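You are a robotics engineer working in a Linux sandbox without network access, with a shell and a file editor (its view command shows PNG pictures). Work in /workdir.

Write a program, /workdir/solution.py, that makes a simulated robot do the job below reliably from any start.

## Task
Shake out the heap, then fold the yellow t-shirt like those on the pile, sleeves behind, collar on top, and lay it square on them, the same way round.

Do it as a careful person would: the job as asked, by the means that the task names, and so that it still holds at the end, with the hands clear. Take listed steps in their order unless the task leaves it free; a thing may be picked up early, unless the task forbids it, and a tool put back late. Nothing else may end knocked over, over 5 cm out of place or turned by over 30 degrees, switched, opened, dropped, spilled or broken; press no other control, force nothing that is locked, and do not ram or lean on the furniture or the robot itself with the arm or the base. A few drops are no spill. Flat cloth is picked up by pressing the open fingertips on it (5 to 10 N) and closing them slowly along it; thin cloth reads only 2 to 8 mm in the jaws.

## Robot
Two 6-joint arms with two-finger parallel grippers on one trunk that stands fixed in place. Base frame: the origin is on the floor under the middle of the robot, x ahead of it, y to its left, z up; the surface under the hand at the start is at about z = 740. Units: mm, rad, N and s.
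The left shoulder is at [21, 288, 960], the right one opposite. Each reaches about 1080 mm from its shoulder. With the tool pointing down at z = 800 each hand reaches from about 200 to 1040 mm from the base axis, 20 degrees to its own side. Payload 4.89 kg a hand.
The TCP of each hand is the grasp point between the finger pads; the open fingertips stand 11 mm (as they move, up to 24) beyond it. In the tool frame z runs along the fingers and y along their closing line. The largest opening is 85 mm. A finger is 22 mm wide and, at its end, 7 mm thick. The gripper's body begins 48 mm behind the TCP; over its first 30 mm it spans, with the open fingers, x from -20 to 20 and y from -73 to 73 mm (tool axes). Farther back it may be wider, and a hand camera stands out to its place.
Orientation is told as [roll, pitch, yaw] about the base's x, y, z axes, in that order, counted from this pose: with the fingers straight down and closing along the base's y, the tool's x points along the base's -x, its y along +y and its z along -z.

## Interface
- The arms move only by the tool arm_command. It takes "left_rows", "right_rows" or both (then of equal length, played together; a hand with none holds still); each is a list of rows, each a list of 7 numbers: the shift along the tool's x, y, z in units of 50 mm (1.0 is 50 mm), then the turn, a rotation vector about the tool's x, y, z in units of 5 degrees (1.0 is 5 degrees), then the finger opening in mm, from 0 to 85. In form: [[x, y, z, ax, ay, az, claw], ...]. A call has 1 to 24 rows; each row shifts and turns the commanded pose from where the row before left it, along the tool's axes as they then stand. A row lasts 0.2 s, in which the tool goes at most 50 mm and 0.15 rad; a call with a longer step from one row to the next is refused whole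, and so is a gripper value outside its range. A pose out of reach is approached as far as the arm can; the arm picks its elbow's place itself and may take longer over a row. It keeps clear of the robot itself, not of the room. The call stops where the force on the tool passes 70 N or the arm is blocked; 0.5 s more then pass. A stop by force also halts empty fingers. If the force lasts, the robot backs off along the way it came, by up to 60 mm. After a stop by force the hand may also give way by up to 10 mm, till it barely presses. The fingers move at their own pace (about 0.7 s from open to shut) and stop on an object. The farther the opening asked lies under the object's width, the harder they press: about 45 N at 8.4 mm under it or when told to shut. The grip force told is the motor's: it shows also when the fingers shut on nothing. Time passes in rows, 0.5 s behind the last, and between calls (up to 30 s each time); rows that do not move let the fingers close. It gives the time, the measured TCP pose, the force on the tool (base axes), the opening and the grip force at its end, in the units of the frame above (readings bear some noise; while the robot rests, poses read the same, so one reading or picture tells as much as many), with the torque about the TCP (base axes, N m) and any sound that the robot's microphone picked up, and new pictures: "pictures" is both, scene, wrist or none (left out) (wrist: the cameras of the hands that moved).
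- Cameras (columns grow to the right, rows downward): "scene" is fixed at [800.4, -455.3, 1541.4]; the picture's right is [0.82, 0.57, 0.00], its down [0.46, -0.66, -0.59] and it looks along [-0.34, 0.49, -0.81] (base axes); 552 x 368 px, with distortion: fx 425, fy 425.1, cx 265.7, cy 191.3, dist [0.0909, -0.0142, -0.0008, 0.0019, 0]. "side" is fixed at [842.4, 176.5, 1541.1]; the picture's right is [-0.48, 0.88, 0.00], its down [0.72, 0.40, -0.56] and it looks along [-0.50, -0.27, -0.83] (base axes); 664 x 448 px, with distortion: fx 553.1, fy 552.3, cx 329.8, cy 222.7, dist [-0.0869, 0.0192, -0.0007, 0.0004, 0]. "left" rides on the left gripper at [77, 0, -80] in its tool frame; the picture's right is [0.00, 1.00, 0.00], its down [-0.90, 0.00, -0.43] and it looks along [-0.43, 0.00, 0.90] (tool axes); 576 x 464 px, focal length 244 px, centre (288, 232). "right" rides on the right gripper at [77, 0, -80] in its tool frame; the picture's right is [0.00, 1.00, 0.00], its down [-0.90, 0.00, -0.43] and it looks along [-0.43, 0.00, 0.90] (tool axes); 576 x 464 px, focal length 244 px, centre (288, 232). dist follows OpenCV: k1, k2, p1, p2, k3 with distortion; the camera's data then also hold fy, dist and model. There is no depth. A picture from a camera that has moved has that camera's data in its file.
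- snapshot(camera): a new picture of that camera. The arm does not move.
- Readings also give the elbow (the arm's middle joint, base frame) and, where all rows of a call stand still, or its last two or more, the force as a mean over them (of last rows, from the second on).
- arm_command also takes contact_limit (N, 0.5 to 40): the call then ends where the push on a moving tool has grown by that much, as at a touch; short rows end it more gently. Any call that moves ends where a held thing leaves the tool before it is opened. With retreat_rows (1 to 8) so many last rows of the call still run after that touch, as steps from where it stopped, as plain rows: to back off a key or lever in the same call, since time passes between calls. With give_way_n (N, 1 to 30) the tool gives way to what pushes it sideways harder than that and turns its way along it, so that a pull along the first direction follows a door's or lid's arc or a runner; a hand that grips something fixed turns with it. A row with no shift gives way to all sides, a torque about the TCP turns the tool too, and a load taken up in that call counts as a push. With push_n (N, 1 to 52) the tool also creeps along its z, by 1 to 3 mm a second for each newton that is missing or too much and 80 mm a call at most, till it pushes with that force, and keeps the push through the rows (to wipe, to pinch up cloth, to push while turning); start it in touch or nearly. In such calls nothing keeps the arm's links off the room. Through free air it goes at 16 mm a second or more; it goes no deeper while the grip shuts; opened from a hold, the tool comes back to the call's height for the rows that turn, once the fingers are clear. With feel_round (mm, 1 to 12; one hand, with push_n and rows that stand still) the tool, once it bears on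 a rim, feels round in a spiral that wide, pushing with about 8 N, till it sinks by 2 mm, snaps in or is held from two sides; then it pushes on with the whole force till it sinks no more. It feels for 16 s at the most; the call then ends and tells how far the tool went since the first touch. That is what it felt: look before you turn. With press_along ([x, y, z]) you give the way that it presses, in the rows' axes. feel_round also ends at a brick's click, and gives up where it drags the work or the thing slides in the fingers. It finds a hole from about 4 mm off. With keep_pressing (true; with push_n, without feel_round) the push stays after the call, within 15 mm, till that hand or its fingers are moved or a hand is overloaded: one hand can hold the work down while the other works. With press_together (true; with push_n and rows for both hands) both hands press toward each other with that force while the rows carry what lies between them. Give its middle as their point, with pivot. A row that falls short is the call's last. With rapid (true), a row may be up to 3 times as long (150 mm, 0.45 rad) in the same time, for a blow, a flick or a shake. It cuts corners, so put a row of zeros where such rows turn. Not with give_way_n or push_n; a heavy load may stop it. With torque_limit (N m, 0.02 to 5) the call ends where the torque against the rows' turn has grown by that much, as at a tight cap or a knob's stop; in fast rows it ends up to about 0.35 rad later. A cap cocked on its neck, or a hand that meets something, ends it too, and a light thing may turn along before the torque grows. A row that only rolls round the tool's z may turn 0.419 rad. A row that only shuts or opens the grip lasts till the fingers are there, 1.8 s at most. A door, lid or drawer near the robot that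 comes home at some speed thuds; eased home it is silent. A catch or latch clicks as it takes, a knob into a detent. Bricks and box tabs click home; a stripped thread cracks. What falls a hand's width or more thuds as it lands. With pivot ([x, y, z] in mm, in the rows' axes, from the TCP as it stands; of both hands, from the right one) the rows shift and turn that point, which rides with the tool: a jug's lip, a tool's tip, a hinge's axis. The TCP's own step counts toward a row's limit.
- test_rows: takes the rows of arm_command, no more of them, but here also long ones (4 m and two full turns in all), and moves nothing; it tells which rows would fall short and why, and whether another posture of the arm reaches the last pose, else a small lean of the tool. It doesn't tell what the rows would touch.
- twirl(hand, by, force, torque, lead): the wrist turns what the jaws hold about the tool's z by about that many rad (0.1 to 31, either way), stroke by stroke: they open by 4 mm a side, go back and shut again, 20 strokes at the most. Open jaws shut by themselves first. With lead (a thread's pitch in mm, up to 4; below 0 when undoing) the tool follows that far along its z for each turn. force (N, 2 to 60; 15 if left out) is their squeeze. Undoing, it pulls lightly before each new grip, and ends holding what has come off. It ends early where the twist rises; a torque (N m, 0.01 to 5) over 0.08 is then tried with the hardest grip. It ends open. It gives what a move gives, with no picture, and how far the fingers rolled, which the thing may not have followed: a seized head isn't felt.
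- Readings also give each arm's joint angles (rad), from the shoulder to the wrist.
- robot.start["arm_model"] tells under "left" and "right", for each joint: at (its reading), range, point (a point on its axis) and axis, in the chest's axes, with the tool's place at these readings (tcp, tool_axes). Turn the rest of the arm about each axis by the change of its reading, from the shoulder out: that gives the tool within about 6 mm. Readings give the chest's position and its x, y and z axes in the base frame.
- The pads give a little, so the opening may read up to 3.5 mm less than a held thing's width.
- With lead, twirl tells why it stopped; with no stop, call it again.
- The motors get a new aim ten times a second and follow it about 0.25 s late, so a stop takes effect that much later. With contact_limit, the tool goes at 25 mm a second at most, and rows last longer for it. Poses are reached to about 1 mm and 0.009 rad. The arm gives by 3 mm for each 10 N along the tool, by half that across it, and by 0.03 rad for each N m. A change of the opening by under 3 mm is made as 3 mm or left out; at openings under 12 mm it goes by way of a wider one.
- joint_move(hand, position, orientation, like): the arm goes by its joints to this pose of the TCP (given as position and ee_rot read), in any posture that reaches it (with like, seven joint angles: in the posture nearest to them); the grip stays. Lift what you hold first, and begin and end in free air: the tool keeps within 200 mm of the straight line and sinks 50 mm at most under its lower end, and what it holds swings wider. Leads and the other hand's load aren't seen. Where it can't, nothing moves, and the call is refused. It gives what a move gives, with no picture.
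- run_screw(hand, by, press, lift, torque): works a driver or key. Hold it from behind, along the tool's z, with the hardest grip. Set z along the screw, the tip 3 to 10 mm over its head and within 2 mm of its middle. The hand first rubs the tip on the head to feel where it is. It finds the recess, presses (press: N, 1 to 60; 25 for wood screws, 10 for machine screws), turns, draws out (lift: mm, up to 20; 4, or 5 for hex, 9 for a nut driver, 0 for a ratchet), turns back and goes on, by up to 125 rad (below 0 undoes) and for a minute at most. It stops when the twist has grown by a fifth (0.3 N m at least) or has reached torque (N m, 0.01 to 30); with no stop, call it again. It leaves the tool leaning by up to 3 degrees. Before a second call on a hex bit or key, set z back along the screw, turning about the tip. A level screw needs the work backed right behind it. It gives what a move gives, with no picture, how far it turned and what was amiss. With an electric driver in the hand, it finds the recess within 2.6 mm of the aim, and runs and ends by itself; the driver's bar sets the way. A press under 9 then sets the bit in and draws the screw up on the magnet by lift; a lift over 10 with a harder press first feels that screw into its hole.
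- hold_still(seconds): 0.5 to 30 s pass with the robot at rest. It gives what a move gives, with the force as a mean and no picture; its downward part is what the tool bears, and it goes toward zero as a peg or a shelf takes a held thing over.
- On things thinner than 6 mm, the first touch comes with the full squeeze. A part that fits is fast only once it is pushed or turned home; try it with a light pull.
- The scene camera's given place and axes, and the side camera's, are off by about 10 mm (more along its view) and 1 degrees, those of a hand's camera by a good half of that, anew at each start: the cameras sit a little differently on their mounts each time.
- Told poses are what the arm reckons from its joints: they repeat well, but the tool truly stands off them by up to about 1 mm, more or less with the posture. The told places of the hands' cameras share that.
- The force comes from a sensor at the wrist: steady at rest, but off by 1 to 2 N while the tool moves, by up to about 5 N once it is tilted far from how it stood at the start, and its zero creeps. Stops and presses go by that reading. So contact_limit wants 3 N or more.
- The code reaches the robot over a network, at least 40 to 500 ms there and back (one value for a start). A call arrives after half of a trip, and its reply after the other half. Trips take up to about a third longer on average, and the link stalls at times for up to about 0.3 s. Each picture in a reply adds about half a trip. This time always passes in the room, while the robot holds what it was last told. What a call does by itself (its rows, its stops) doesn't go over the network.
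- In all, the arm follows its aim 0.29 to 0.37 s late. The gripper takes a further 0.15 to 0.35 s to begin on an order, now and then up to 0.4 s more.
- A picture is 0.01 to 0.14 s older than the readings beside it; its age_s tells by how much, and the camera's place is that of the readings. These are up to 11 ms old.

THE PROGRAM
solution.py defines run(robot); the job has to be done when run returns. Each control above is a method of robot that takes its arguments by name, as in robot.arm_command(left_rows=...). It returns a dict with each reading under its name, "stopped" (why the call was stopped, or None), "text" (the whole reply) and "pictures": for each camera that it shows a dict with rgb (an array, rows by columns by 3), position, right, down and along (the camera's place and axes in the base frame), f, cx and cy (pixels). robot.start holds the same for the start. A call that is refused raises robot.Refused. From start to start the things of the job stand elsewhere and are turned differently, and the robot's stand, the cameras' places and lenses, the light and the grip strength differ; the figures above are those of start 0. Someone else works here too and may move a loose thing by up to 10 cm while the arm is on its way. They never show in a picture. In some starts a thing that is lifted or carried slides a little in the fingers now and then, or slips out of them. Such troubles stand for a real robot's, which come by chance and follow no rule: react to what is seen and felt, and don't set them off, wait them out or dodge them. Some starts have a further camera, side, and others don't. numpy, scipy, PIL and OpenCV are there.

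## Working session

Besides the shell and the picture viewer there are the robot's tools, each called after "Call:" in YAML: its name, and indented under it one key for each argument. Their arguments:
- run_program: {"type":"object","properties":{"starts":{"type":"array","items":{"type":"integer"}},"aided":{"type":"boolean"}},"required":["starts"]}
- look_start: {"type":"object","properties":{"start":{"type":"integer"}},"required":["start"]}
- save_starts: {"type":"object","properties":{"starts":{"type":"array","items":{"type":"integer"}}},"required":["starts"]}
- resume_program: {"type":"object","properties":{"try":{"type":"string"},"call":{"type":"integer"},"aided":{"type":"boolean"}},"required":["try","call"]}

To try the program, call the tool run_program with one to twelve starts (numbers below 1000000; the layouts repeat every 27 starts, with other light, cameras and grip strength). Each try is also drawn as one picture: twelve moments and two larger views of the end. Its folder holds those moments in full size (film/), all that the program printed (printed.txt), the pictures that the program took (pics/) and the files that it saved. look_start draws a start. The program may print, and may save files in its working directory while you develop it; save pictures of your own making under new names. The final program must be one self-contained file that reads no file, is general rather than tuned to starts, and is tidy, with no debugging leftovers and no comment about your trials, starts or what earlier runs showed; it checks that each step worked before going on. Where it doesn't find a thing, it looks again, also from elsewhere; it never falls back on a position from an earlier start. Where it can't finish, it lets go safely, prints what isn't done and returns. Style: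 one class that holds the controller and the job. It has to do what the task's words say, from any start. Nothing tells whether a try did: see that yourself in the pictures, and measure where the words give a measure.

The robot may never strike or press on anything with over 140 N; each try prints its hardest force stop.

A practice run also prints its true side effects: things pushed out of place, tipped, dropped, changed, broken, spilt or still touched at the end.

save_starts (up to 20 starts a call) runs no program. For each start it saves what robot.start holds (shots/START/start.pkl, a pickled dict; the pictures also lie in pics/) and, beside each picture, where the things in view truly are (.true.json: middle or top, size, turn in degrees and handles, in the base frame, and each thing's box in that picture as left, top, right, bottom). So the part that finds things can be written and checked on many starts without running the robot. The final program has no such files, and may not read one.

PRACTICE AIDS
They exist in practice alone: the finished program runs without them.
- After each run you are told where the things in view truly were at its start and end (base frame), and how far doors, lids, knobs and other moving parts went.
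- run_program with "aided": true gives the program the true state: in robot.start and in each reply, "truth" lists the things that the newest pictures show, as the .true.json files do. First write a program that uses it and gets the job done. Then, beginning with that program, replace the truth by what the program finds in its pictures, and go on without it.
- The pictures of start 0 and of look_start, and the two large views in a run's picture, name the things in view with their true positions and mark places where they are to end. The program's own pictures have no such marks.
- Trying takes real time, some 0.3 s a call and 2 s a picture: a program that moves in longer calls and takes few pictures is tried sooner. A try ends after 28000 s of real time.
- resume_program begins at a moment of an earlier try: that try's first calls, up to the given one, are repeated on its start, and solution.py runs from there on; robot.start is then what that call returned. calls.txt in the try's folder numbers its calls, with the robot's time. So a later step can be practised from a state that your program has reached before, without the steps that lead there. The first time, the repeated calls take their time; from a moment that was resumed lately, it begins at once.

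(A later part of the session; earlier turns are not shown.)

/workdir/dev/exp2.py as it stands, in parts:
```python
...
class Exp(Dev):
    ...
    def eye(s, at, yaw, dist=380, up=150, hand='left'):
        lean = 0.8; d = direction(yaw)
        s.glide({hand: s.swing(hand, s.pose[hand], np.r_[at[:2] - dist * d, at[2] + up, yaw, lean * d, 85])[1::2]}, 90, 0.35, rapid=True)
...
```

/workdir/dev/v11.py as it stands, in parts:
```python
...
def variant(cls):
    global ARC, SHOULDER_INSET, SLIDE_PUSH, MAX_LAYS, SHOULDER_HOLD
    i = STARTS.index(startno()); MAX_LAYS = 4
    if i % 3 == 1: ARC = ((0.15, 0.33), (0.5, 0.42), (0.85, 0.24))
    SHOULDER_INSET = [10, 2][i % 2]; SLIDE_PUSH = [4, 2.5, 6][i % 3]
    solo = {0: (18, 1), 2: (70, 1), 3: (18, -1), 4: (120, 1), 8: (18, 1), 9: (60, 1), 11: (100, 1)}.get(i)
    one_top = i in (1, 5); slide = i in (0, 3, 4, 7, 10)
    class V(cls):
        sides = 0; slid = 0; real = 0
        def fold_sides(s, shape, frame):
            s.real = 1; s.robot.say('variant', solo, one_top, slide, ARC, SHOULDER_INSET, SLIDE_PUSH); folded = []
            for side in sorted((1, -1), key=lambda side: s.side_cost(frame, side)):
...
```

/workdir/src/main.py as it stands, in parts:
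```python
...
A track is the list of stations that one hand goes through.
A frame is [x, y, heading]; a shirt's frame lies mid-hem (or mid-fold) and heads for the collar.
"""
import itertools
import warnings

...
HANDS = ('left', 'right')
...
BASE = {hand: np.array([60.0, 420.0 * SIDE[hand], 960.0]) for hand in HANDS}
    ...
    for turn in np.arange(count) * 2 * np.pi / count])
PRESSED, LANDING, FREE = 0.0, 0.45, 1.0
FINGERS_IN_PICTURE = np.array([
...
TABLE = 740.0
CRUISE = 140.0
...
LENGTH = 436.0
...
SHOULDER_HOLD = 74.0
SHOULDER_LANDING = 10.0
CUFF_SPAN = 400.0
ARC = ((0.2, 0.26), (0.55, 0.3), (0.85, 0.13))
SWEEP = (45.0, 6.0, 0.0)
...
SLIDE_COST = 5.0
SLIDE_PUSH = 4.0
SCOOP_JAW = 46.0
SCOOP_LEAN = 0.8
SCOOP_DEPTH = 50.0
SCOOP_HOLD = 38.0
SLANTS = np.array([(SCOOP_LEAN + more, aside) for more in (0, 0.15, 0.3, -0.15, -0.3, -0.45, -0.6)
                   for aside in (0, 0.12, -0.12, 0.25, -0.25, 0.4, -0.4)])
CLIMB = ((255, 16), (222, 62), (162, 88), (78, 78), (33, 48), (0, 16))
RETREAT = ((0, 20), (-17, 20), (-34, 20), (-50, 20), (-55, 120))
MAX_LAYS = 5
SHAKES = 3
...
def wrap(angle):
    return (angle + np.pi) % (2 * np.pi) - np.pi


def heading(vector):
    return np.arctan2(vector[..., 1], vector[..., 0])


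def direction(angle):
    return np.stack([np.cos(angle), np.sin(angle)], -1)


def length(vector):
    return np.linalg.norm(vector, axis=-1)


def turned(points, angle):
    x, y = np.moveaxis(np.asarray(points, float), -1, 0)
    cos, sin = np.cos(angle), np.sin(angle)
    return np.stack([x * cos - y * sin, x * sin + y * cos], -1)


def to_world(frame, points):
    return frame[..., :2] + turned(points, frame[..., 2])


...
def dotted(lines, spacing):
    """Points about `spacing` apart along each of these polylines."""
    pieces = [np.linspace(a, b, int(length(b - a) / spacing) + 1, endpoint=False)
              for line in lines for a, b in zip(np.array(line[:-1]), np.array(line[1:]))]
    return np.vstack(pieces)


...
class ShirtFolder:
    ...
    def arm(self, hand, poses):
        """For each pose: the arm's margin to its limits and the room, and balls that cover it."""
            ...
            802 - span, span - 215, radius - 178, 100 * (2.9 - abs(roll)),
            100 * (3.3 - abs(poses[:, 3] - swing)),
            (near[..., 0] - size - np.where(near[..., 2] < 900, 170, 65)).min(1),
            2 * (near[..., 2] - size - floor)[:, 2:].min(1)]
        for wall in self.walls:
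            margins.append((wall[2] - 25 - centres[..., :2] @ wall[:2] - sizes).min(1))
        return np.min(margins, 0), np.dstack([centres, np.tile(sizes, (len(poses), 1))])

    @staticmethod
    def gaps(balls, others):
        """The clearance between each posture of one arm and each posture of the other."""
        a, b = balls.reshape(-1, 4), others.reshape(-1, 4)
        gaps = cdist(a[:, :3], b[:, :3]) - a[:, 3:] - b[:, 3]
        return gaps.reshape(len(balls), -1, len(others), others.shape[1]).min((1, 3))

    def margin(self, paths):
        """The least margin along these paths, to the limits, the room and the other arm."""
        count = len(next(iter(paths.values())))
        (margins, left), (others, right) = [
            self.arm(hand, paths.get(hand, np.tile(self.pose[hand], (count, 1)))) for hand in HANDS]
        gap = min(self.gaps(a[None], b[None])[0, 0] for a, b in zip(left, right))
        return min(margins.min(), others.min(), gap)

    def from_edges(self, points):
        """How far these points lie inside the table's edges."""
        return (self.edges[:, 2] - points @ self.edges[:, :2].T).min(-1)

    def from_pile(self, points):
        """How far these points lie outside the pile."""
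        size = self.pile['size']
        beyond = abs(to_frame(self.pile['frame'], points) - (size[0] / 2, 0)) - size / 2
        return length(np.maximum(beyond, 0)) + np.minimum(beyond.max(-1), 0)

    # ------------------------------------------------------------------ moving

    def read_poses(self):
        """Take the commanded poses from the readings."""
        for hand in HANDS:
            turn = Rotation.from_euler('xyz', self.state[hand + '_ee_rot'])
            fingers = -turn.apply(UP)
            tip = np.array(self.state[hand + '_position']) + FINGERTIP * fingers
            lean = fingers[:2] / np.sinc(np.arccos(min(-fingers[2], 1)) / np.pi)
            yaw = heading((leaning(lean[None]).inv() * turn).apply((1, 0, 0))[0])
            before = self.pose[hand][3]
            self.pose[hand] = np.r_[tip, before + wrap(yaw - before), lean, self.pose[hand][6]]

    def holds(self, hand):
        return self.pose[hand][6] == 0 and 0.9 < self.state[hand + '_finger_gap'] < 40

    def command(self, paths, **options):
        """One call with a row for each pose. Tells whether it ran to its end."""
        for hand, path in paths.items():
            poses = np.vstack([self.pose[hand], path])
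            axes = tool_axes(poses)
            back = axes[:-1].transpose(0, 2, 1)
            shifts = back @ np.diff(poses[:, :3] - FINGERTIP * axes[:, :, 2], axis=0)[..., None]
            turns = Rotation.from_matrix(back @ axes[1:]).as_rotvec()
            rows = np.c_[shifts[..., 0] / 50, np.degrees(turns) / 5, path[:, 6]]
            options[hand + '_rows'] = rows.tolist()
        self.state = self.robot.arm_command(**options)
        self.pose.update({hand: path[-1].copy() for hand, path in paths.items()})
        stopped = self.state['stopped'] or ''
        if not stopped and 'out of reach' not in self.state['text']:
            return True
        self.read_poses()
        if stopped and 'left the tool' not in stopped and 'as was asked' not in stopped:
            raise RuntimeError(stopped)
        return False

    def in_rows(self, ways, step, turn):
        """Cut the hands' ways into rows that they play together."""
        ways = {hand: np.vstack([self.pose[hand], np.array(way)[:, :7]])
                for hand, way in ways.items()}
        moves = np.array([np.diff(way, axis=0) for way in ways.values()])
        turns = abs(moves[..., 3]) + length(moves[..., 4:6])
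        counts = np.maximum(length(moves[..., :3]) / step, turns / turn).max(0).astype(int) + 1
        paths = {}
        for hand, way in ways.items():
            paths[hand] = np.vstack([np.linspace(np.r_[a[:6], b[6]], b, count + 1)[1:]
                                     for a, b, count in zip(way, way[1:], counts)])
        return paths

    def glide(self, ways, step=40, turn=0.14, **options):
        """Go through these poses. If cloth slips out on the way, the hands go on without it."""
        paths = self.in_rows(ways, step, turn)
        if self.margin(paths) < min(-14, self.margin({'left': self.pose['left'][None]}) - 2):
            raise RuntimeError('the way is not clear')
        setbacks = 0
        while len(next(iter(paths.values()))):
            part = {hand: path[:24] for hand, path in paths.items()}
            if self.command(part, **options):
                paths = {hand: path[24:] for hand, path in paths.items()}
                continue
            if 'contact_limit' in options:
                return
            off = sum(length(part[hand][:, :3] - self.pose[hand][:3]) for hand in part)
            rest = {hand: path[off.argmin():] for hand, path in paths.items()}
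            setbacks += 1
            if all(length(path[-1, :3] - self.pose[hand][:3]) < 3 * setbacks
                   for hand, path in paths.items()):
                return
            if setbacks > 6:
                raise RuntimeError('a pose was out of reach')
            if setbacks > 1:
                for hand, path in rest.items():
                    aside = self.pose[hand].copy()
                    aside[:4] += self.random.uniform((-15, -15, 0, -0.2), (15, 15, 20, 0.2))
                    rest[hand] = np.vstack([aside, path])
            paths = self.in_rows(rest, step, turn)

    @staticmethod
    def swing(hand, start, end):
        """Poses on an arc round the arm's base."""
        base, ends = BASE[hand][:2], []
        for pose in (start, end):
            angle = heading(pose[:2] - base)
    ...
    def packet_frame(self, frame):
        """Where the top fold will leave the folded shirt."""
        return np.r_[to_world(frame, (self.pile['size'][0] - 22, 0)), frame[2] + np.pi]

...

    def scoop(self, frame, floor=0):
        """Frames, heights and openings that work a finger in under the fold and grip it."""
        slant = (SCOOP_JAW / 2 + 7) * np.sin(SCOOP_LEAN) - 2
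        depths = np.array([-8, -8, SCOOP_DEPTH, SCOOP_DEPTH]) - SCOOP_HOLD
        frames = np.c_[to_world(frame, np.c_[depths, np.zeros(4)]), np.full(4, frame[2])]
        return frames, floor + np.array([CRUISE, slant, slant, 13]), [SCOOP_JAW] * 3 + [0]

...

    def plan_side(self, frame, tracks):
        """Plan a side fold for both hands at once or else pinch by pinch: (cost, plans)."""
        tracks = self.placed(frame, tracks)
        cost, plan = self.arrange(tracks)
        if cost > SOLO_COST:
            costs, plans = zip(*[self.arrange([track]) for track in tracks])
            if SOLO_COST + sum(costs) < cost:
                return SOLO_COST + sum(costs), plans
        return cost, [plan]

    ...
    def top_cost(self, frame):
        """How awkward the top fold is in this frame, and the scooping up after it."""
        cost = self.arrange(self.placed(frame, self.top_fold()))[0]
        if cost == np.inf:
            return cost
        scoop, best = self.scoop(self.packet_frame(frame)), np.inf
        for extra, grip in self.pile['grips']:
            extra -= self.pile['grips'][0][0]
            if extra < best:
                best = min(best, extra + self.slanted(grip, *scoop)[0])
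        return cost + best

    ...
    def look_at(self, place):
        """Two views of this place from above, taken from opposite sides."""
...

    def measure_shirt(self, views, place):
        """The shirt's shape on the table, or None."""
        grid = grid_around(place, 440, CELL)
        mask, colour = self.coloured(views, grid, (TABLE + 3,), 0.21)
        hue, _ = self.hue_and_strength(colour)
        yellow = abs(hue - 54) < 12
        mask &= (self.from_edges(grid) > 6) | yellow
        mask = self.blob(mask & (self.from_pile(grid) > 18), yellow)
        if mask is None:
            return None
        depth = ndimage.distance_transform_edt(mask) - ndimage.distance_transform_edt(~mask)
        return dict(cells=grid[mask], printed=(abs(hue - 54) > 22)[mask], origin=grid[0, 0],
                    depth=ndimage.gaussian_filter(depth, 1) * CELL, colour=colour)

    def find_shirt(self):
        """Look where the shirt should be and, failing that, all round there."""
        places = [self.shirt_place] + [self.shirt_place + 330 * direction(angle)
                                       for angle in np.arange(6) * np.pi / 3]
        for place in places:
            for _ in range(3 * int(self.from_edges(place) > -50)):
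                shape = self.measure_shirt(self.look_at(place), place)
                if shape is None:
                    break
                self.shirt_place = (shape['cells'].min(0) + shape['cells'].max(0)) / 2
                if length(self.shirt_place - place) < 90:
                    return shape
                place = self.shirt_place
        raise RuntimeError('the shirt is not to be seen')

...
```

View /workdir/tmp/v.jpg

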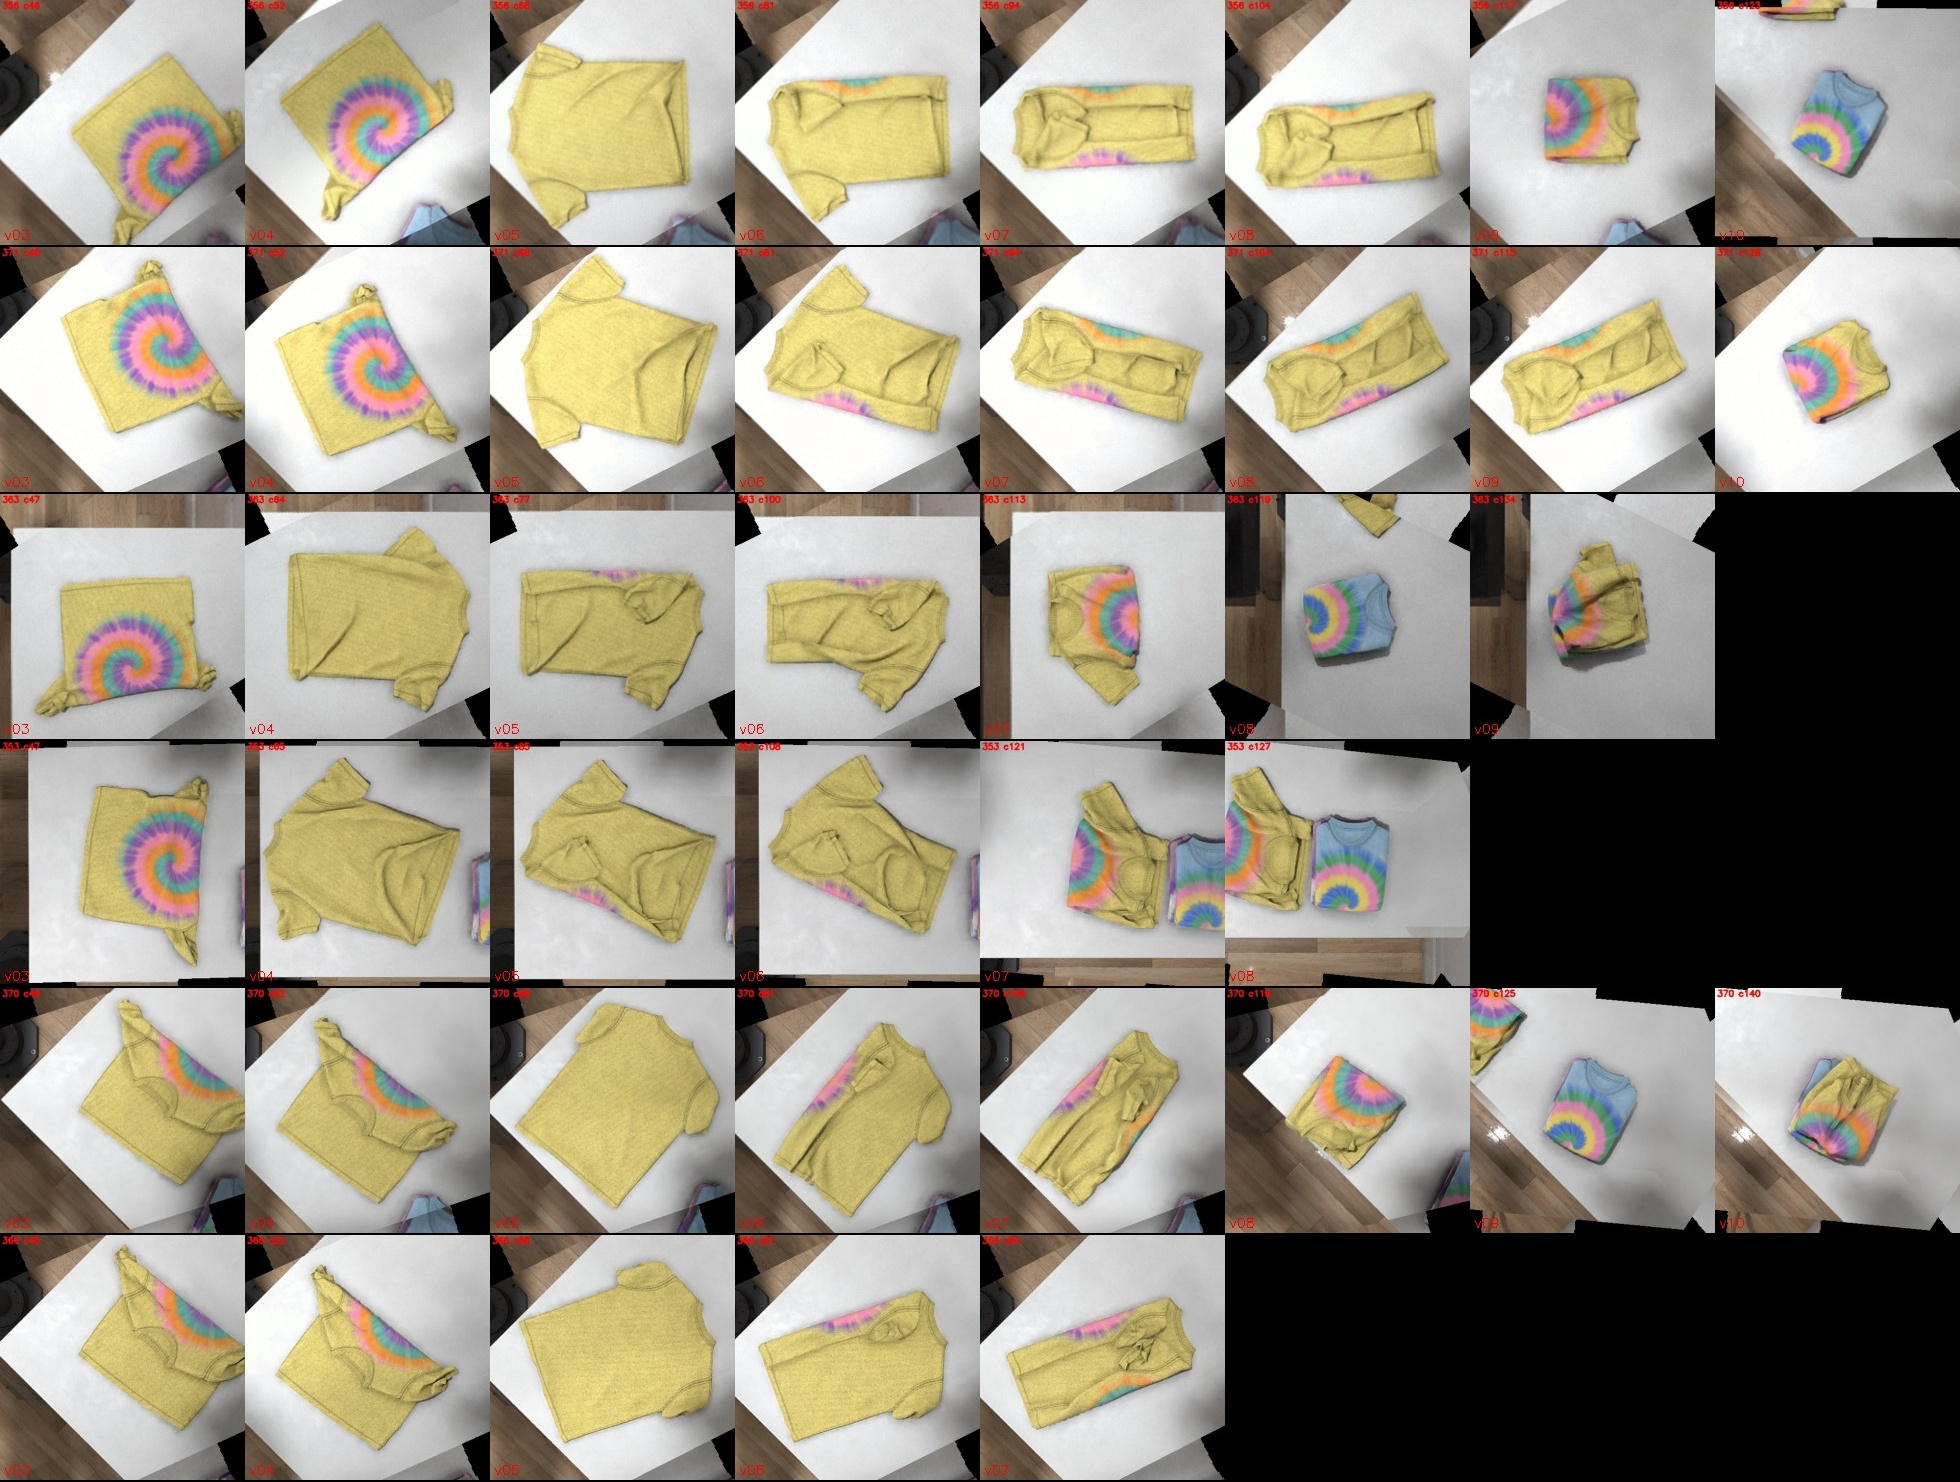

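```bash
cd /workdir; for n in 356 371 363 353 370 366; do echo == $n; grep -A3 "push_n" runs/029_start$n/log.txt | grep -v "^<\|^>\|^--\|fit" | grep "push_n" | sed 's/real=[0-9]* //' | cut -c1-150; done; sed -n 1,64p runs/029_start353/log.txt | cut -c1-170 | tail -34
```

```text
== 356
#31 t=47 n=4 l [744, -22, 770] g=3.3 F=8 r [552, 42, 767] g=3.3 F=7 push_n 
#55 t=104 n=4 l [715, 133, 766] g=1.5 F=6 r [493, -38, 767] g=1.5 F=6 push_n 
#71 t=140 n=4 l [494, 112, 768] g=3.3 F=7 r [828, 73, 768] g=2.2 F=8 push_n 
#84 t=166 n=4 l [528, -321, 768] g=1.9 F=7 r [845, -218, 767] g=1.9 F=8 push_n 
#97 t=197 n=10 l [472, -59, 768] g=11.5 F=1 r [829, 18, 772] g=11.8 F=0 push_n 
#107 t=214 n=4 l [448, -14, 768] g=2.2 F=7 r [446, -168, 768] g=1.9 F=6 push_n 
== 371
#31 t=51 n=4 l [862, 53, 770] g=3.7 F=7 r [659, 57, 768] g=3.9 F=7 push_n 
#55 t=108 n=4 l [540, -26, 766] g=2.3 F=7 r [645, -287, 767] g=1.6 F=7 push_n 
#71 t=146 n=4 l [508, -305, 766] g=2.1 F=7 r [826, -302, 766] g=2.3 F=8 push_n 
#84 t=172 n=4 l [625, 146, 766] g=2.1 F=7 r [911, -22, 768] g=2.3 F=7 push_n 
#97 t=203 n=14 l [480, -166, 768] g=12.0 F=2 r [779, 34, 767] g=12.0 F=3 push_n 
#107 t=222 n=4 l [428, -82, 767] g=0.0 F=7 r [485, -221, 768] g=2.1 F=7 push_n 
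#118 t=244 n=4 l [420, -80, 768] g=2.1 F=7 r [476, -220, 768] g=2.8 F=8 push_n 
== 363
#31 t=51 n=4 l [551, 28, 766] g=6.8 F=7 r [620, -164, 769] g=3.6 F=7 push_n 
#50 t=103 n=4 l [372, -56, 766] g=2.4 F=8 r [661, -41, 766] g=2.0 F=7 push_n 
#67 t=144 n=4 l [400, -21, 766] g=2.8 F=7 r [690, 33, 766] g=3.2 F=6 push_n 
#80 t=172 n=4 l [450, -316, 766] g=2.0 F=7 push_n 
#87 t=188 n=4 r [704, -396, 764] g=0.0 F=8 push_n 
#92 t=197 n=4 r [703, -396, 764] g=0.0 F=7 push_n 
#103 t=217 n=4 l [792, -93, 769] g=2.4 F=7 r [781, -246, 766] g=2.4 F=7 push_n 
== 353
#31 t=60 n=4 l [641, 546, 769] g=3.9 F=8 r [465, 434, 768] g=2.7 F=7 push_n 
#50 t=119 n=4 l [532, 607, 766] g=2.0 F=7 r [494, 326, 767] g=2.0 F=6 push_n 
#68 t=163 n=4 l [748, 214, 766] g=2.7 F=7 push_n 
#75 t=177 n=4 l [426, 237, 766] g=2.3 F=6 push_n 
#88 t=205 n=4 l [774, 510, 766] g=2.0 F=9 push_n 
#95 t=222 n=4 l [581, 663, 765] g=0.0 F=8 push_n 
#100 t=232 n=4 l [581, 661, 766] g=0.0 F=7 push_n 
#111 t=258 n=4 l [463, 558, 768] g=1.6 F=9 r [397, 418, 768] g=2.3 F=7 push_n 
== 370
#31 t=51 n=4 l [728, -26, 766] g=4.4 F=8 r [905, -130, 769] g=5.3 F=7 push_n 
#55 t=106 n=4 l [594, -232, 766] g=1.5 F=7 r [818, -399, 766] g=1.5 F=8 push_n 
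#71 t=149 n=4 l [685, 43, 766] g=2.7 F=8 r [484, -229, 766] g=2.0 F=7 push_n 
#84 t=174 n=4 r [748, -393, 766] g=2.4 F=6 push_n 
#91 t=186 n=4 r [928, -224, 768] g=0.0 F=7 push_n 
#96 t=195 n=4 r [929, -225, 769] g=2.0 F=8 push_n 
#109 t=221 n=4 l [802, 19, 768] g=2.0 F=8 r [905, -84, 768] g=1.2 F=6 push_n 
== 366
#31 t=56 n=4 l [596, 120, 766] g=2.3 F=6 r [802, 63, 769] g=3.5 F=7 push_n 
#55 t=115 n=4 l [545, -149, 766] g=1.6 F=8 r [773, -321, 766] g=2.0 F=8 push_n 
#71 t=156 n=4 l [448, -17, 766] g=2.0 F=8 r [758, 114, 766] g=3.1 F=7 push_n 
#84 t=186 n=4 l [541, -305, 767] g=2.0 F=7 r [874, -217, 766] g=2.7 F=7 push_n 
#41 t=91 real=12 n=4 l [849, 587, 903] g=22.2 F=1 r [771, 197, 895] g=21.4 F=1 
< set_down True
#42 t=95 real=5 n=14 l [598, 492, 1133] g=85.0 F=0 r [430, -560, 1079] g=85.0 F=0 rapid 
#45 t=100 real=3 n=12 l [599, 372, 1134] g=85.0 F=0 r [429, -560, 1085] g=85.0 F=0 rapid 
   T [[536, 619, 742], [508, 315, 746], [765, 193, 759], [787, 626, 741], [657, 416, 744]] box [[771, 184], [799, 621], [536, 619], [498, 314]] 785.0 0.66
> find_hem (after call 47)
   fit 4 [508.  469.6  -8.6] 4.2 11.2
   fit 4 [627.4 282.9  77.5] 7.0 29.6
   fit 4 [656.6 616.  -85. ] 11.4 28.5
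< find_hem [508.  469.6  -0.2]
> body_lies_flat (after call 47)
   fit 4 [507.4 466.1  -8.7] 4.6 24.5
< body_lies_flat False
> plan_lay (after call 47)
< ([np.True_], True, True) (array([810., 350., 160.]), np.float64(21.1))
> shake_and_lay (after call 47)
> pinch (after call 47)
#48 t=113 real=9 n=17 l [531, 607, 904] g=35.9 F=1 r [493, 326, 904] g=36.3 F=1 rapid 
#49 t=116 real=11 n=5 l [531, 607, 769] g=35.9 F=1 r [493, 326, 768] g=36.7 F=2 
#50 t=119 real=24 n=4 l [532, 607, 766] g=2.0 F=7 r [494, 326, 767] g=2.0 F=6 push_n 
< pinch True
#51 t=123 real=34 n=17 l [408, 648, 1225] g=2.0 F=0 r [311, 372, 1222] g=2.0 F=2  right hand out of reach, approached as far as the arm can: row 17 (row 17: the arm would
#52 t=124 real=8 n=1 l [407, 648, 1225] g=2.0 F=1 r [310, 373, 1222] g=2.0 F=1  right hand out of reach, approached as far as the arm can: row 1 (row 1: the arm would mee
#53 t=126 real=11 n=12 l [406, 647, 1224] g=2.0 F=1 r [311, 371, 1225] g=2.0 F=2 rapid  right hand out of reach, approached as far as the arm can: row 3 (row 3: the arm w
#54 t=128 real=7 n=10 l [406, 648, 1226] g=2.0 F=0 r [310, 371, 1225] g=2.0 F=2 rapid  right hand out of reach, approached as far as the arm can: row 1 (row 1: the arm wo
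> set_down (after call 55)
#56 t=135 real=31 n=18 l [855, 483, 775] g=2.0 F=1 r [750, 219, 774] g=2.0 F=1 
#57 t=137 real=11 n=1 l [855, 483, 775] g=21.8 F=1 r [750, 219, 774] g=21.8 F=1 
#58 t=139 real=9 n=4 l [888, 471, 773] g=21.8 F=0 r [788, 202, 768] g=21.8 F=2 
#59 t=141 real=2 n=4 l [888, 471, 906] g=21.8 F=0 r [783, 207, 902] g=21.8 F=1 
< set_down True
#60 t=146 real=4 n=15 l [631, 355, 1136] g=85.0 F=1 r [435, -559, 1080] g=85.0 F=1 rapid 
#63 t=152 real=3 n=12 l [632, 475, 1135] g=85.0 F=0 r [430, -560, 1084] g=85.0 F=1 rapid 
   T [[852, 491, 755], [749, 223, 748], [418, 239, 752], [559, 664, 741], [400, 479, 742]] box [[746, 211], [858, 492], [559, 664], [418, 239]] 765.0 0.93
```

```bash
cd /workdir; cp src/main.py src/main_029.py; grep -h -o "blocked.\{0,120\}" runs/029*/log.txt runs/029*/printed.txt | sort | uniq -c | sort -rn | head -5; python3 - <<'E'
s=open('src/main.py').read()
def sub(a,b,new):
    global s
    i=s.index(a); j=s.index(b,i); s=s[:i]+new+s[j:]
def rep(a,b):
    global s
    assert s.count(a)==1,(a,s.count(a)); s=s.replace(a,b)
sub("SCOOP_DEPTH = 50.0","SLANTS = ","SCOOP_RUN = 50.0\nSCOOP_INSET = 27.0\nSCOOP_SKEWS = (0.6, 0.9, 0.3, 1.2, 0.0, -0.3)\n")
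sub("CLIMB = ((255","MAX_LAYS","""DIAGONAL = np.array([230.0, -185.0])
CLIMB = ((1.08, 25), (0.85, 70), (0.6, 90), (0.35, 93), (0.16, 78), (0.05, 44), (0, 22))
RETREAT = ((0, 28), (26, 28), (52, 28), (56, 120))
""")
rep("SHOULDER_LANDING = 10.0","SHOULDER_LANDING = -28.0")
rep("ARC = ((0.2, 0.26), (0.55, 0.3), (0.85, 0.13))","ARC = ((0.15, 0.33), (0.5, 0.42), (0.85, 0.24))")
rep("SLIDE_PUSH = 4.0","SLIDE_PUSH = 3.5")
rep("""        if stopped and 'left the tool' not in stopped and 'as was asked' not in stopped:
            raise""","""        if stopped and not any(words in stopped for words in HARMLESS_STOPS):
            raise""")
rep("PRESSED, LANDING, FREE =","HARMLESS_STOPS = ('left the tool', 'as was asked', 'near the other arm')\nPRESSED, LANDING, FREE =")
rep("to_world(frame, (self.pile['size'][0] - 22, 0)), frame[2] + np.pi]","to_world(frame, (LENGTH / 2 - 30, 0)), frame[2] + np.pi]")
sub("    def scoop(self, frame","    def plan_side(",'''    @staticmethod
    def scoop(frame):
        """Stages that work a finger in under a corner of the folded shirt and grip it."""
        slant = (SCOOP_JAW / 2 + 7) * np.sin(SCOOP_LEAN) - 2
        return np.c_[np.tile(frame, (4, 1)), [
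            (SCOOP_RUN, CRUISE, SCOOP_JAW), (SCOOP_RUN, slant, SCOOP_JAW), (0, slant, SCOOP_JAW),
            (0, 13, 0)]]

    def climb(self, side, goal):
        """Stages that draw the folded shirt cornerwise up onto the pile and leave it there."""
        top = self.pile['top'] - TABLE
        stages = [(*to_world(goal, DIAGONAL * (part, part * side)), goal[2], 0, top + above, 0)
                  for part, above in CLIMB]
        return np.array(stages + [(*goal, back, top + above, 30) for back, above in RETREAT])

    def corner_tips(self, grip, stages):
        """Where the fingertips are at each stage, and which way they point."""
        _, side, skew, _ = grip
        pointing = stages[:, 2] - side * skew
        hold = (SCOOP_INSET, side * (self.pile['size'][1] / 2 - SCOOP_INSET))
        return to_world(stages[:, :3], hold) - stages[:, 3:4] * direction(pointing), pointing

    def slanted(self, grip, stages):
        """Poses for these stages, as near the usual slant as is in reach: (cost, poses)."""
        hand, roll = grip[0], grip[3]
        tips, pointing = self.corner_tips(grip, stages)
        yaws = pointing + roll * np.pi / 2
        outward = heading(tips[0] - BASE[hand][:2])
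        yaws += outward + wrap(yaws[0] - outward) - yaws[0]
        poses = np.c_[tips, TABLE + stages[:, 4], yaws, 0 * tips, stages[:, 5]]
        weights = np.select([stages[:, 5] == SCOOP_JAW, stages[:, 5] > 0], [20, 0.3], 1)
        costs = np.full(len(stages), np.inf)
        for slants in (SLANTS[:1], SLANTS):
            todo = np.flatnonzero(costs > 0)
            trials = np.tile(poses[todo], (len(slants), 1, 1))
            trials[..., 4:6] = turned(slants[:, None], pointing[todo])
            margins = self.arm(hand, trials.reshape(-1, 7))[0].reshape(len(slants), -1)
            extra = np.outer((((slants - SLANTS[0]) / (0.45, 0.3)) ** 2).sum(1), weights[todo])
            extra = np.where(margins < -6, np.inf, extra + np.maximum(0, 0.2 - margins / 30))
            costs[todo], poses[todo] = extra.min(0), trials[extra.argmin(0), range(len(todo))]
            if not costs.any():
                break
        return costs.sum(), poses

    def stacking_grips(self):
        """The grips that reach the pile, with their costs, best first."""
        costs = sorted(
            (self.slanted(grip, self.climb(grip[1], self.pile['frame']))[0]
             + 3 * (grip[2] - SCOOP_SKEWS[0]) ** 2, grip)
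            for grip in itertools.product(HANDS, (1, -1), SCOOP_SKEWS, (1, -1)))
        return [(cost, grip) for cost, grip in costs[:14] if cost < costs[0][0] + 7]

    def ways_to_pile(self, hand, side, frame, goal):
        """Ways to drag the folded shirt by its corner from frame to goal, with their costs."""
        size = self.pile['size']
        half = np.array([size[0] / 2, 0])
        first, last = [np.r_[to_world(end, half), end[2]] for end in (frame, goal)]
        knots = np.linspace(first, last, 4) + np.zeros((4000, 1, 1))
        spins = wrap(last[2] - first[2]) + 2 * np.pi * self.random.integers(-1, 2, len(knots))
        knots[..., 2] = first[2] + np.outer(spins, np.linspace(0, 1, 4))
        knots[:, 1:3] += (self.random.normal(size=(len(knots), 2, 3)) * (170, 170, 0.9)
                          * self.random.uniform(0.1, 1, (len(knots), 1, 1)))
        shares = [np.interp(np.linspace(0, 3, 16), range(4), row) for row in np.eye(4)]
        ways = np.einsum('nkd,ks->nsd', knots[abs(spins) < 4.5], shares)
        steps = turned(np.diff(ways[..., :2], axis=1), -ways[:, 1:, 2])
        pushes = np.maximum(0, steps @ (DIAGONAL * (1, side)) / length(DIAGONAL))
        ways[..., :2] = to_world(ways, -half)
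        outline = dotted([np.array([(0, 1), (2, 1), (2, -1), (0, -1), (0, 1)]) * size / 2], 100)
        points = to_world(ways[:, :, None], outline)
        room = np.minimum(self.from_edges(points) + 15, self.from_pile(points) - 10)[:, 1:-1]
        room = room.min((1, 2))
        wrists = length(to_world(ways, (-130, side * 170)) - BASE[hand][:2])
        costs = (length(np.diff(points, axis=1)).mean(2) + PUSH_COST * pushes).sum(1) / 200
        costs += (np.maximum(0, np.maximum(wrists - 880, 220 - wrists)) / 150).sum(1)
        costs += np.maximum(0, 1 - room / 25)
        order = [index for index in np.argsort(costs) if room[index] > 0][:25]
        return zip(costs[order], ways[order, 1:-1])

    def plan_stacking(self, frame, goal):
        """One hand scoops up a corner, drags it behind the pile and draws it up: (cost, plan)."""
        start, top = self.scoop(frame), self.pile['top'] - TABLE
        grips = [(cost + self.slanted(grip, start)[0], grip) for cost, grip in self.pile['grips']]
        best = (np.inf, None)
        for hand, side in dict.fromkeys(grip[:2] for least, grip in grips if least < np.inf):
            end = self.climb(side, goal)
            for effort, way in self.ways_to_pile(hand, side, frame, end[0, :3]):
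                end[:, 2] = way[-1, 2] + wrap(goal[2] - way[-1, 2])
                way = np.c_[way, np.zeros((len(way), 3))]
                for least, grip in grips:
                    if grip[:2] == (hand, side) and effort + least < best[0]:
                        tips, pointing = self.corner_tips(grip, way)
                        apart = self.from_pile(tips - 60 * direction(pointing))
                        way[:, 4] = np.interp(apart, (55, 110), (top + 12, 13))
                        cost, poses = self.slanted(grip, np.vstack([start, way, end]))
                        cost += effort + 3 * (grip[2] - SCOOP_SKEWS[0]) ** 2
                        if cost < best[0]:
                            best = (cost, {hand: poses})
        return best

''')
rep("SLIDE_PUSH = 3.5\n","SLIDE_PUSH = 3.5\nPUSH_COST = 2.0\n")
rep("self.slanted(grip, *scoop)[0]","self.slanted(grip, scoop)[0]")
rep("A frame is [x, y, heading]; a shirt's frame lies mid-hem (or mid-fold) and heads for the collar.\n",
"""A frame is [x, y, heading]; a shirt's frame lies mid-hem (or mid-fold) and heads for the collar.
A grip on the folded shirt is (hand, side of the corner, skew of the fingers, roll of the hand).
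A stage is a frame of the folded shirt, then the hand's way back, its height and its opening.
""")
rep("def measure_shirt(self, views, place):","def measure_shirt(self, views, place, height):")
rep("(TABLE + 3,), 0.21)","(TABLE + height,), 0.21)")
rep("def find_shirt(self):","def find_shirt(self, height=3):")
rep("self.measure_shirt(self.look_at(place), place)","self.measure_shirt(self.look_at(place), place, height)")
open('src/main.py','w').write(s)
E
grep -n "def side_fold" -A9 src/main.py
```

```text
      6 blocked (arm near the other arm); the commanded pose is now the measured one
      3 blocked (arm near the other arm); the commanded pose is now the meas left hand out of reach, approached as far as the arm can: 
      2 blocked (arm near the other arm); the commanded pose is now the meas
      1 blocked (arm near the other arm); the commanded pose is now the mea
492:    def side_fold(self, side, corner=None, cuff=None):
493-        """Tracks in the shirt's frame that fold one side and its sleeve onto the back."""
494-        corner = (18, side * HALF_WIDTH) if corner is None else corner
495-        cuff = CUFF * (1, side) if cuff is None else cuff
496-        crease = self.pile['size'][1] / 2
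497-        return np.array([
498-            self.fold_track(point, (0, -side), 2 * (side * point[1] - crease) - JAW / 2 - 12, floor)
499-            for point, floor in ((corner, 4), (cuff, 10))])
500-
501-    def top_fold(self, shoulders=(LENGTH - 22,) * 2, hems=(0, 0)):
```

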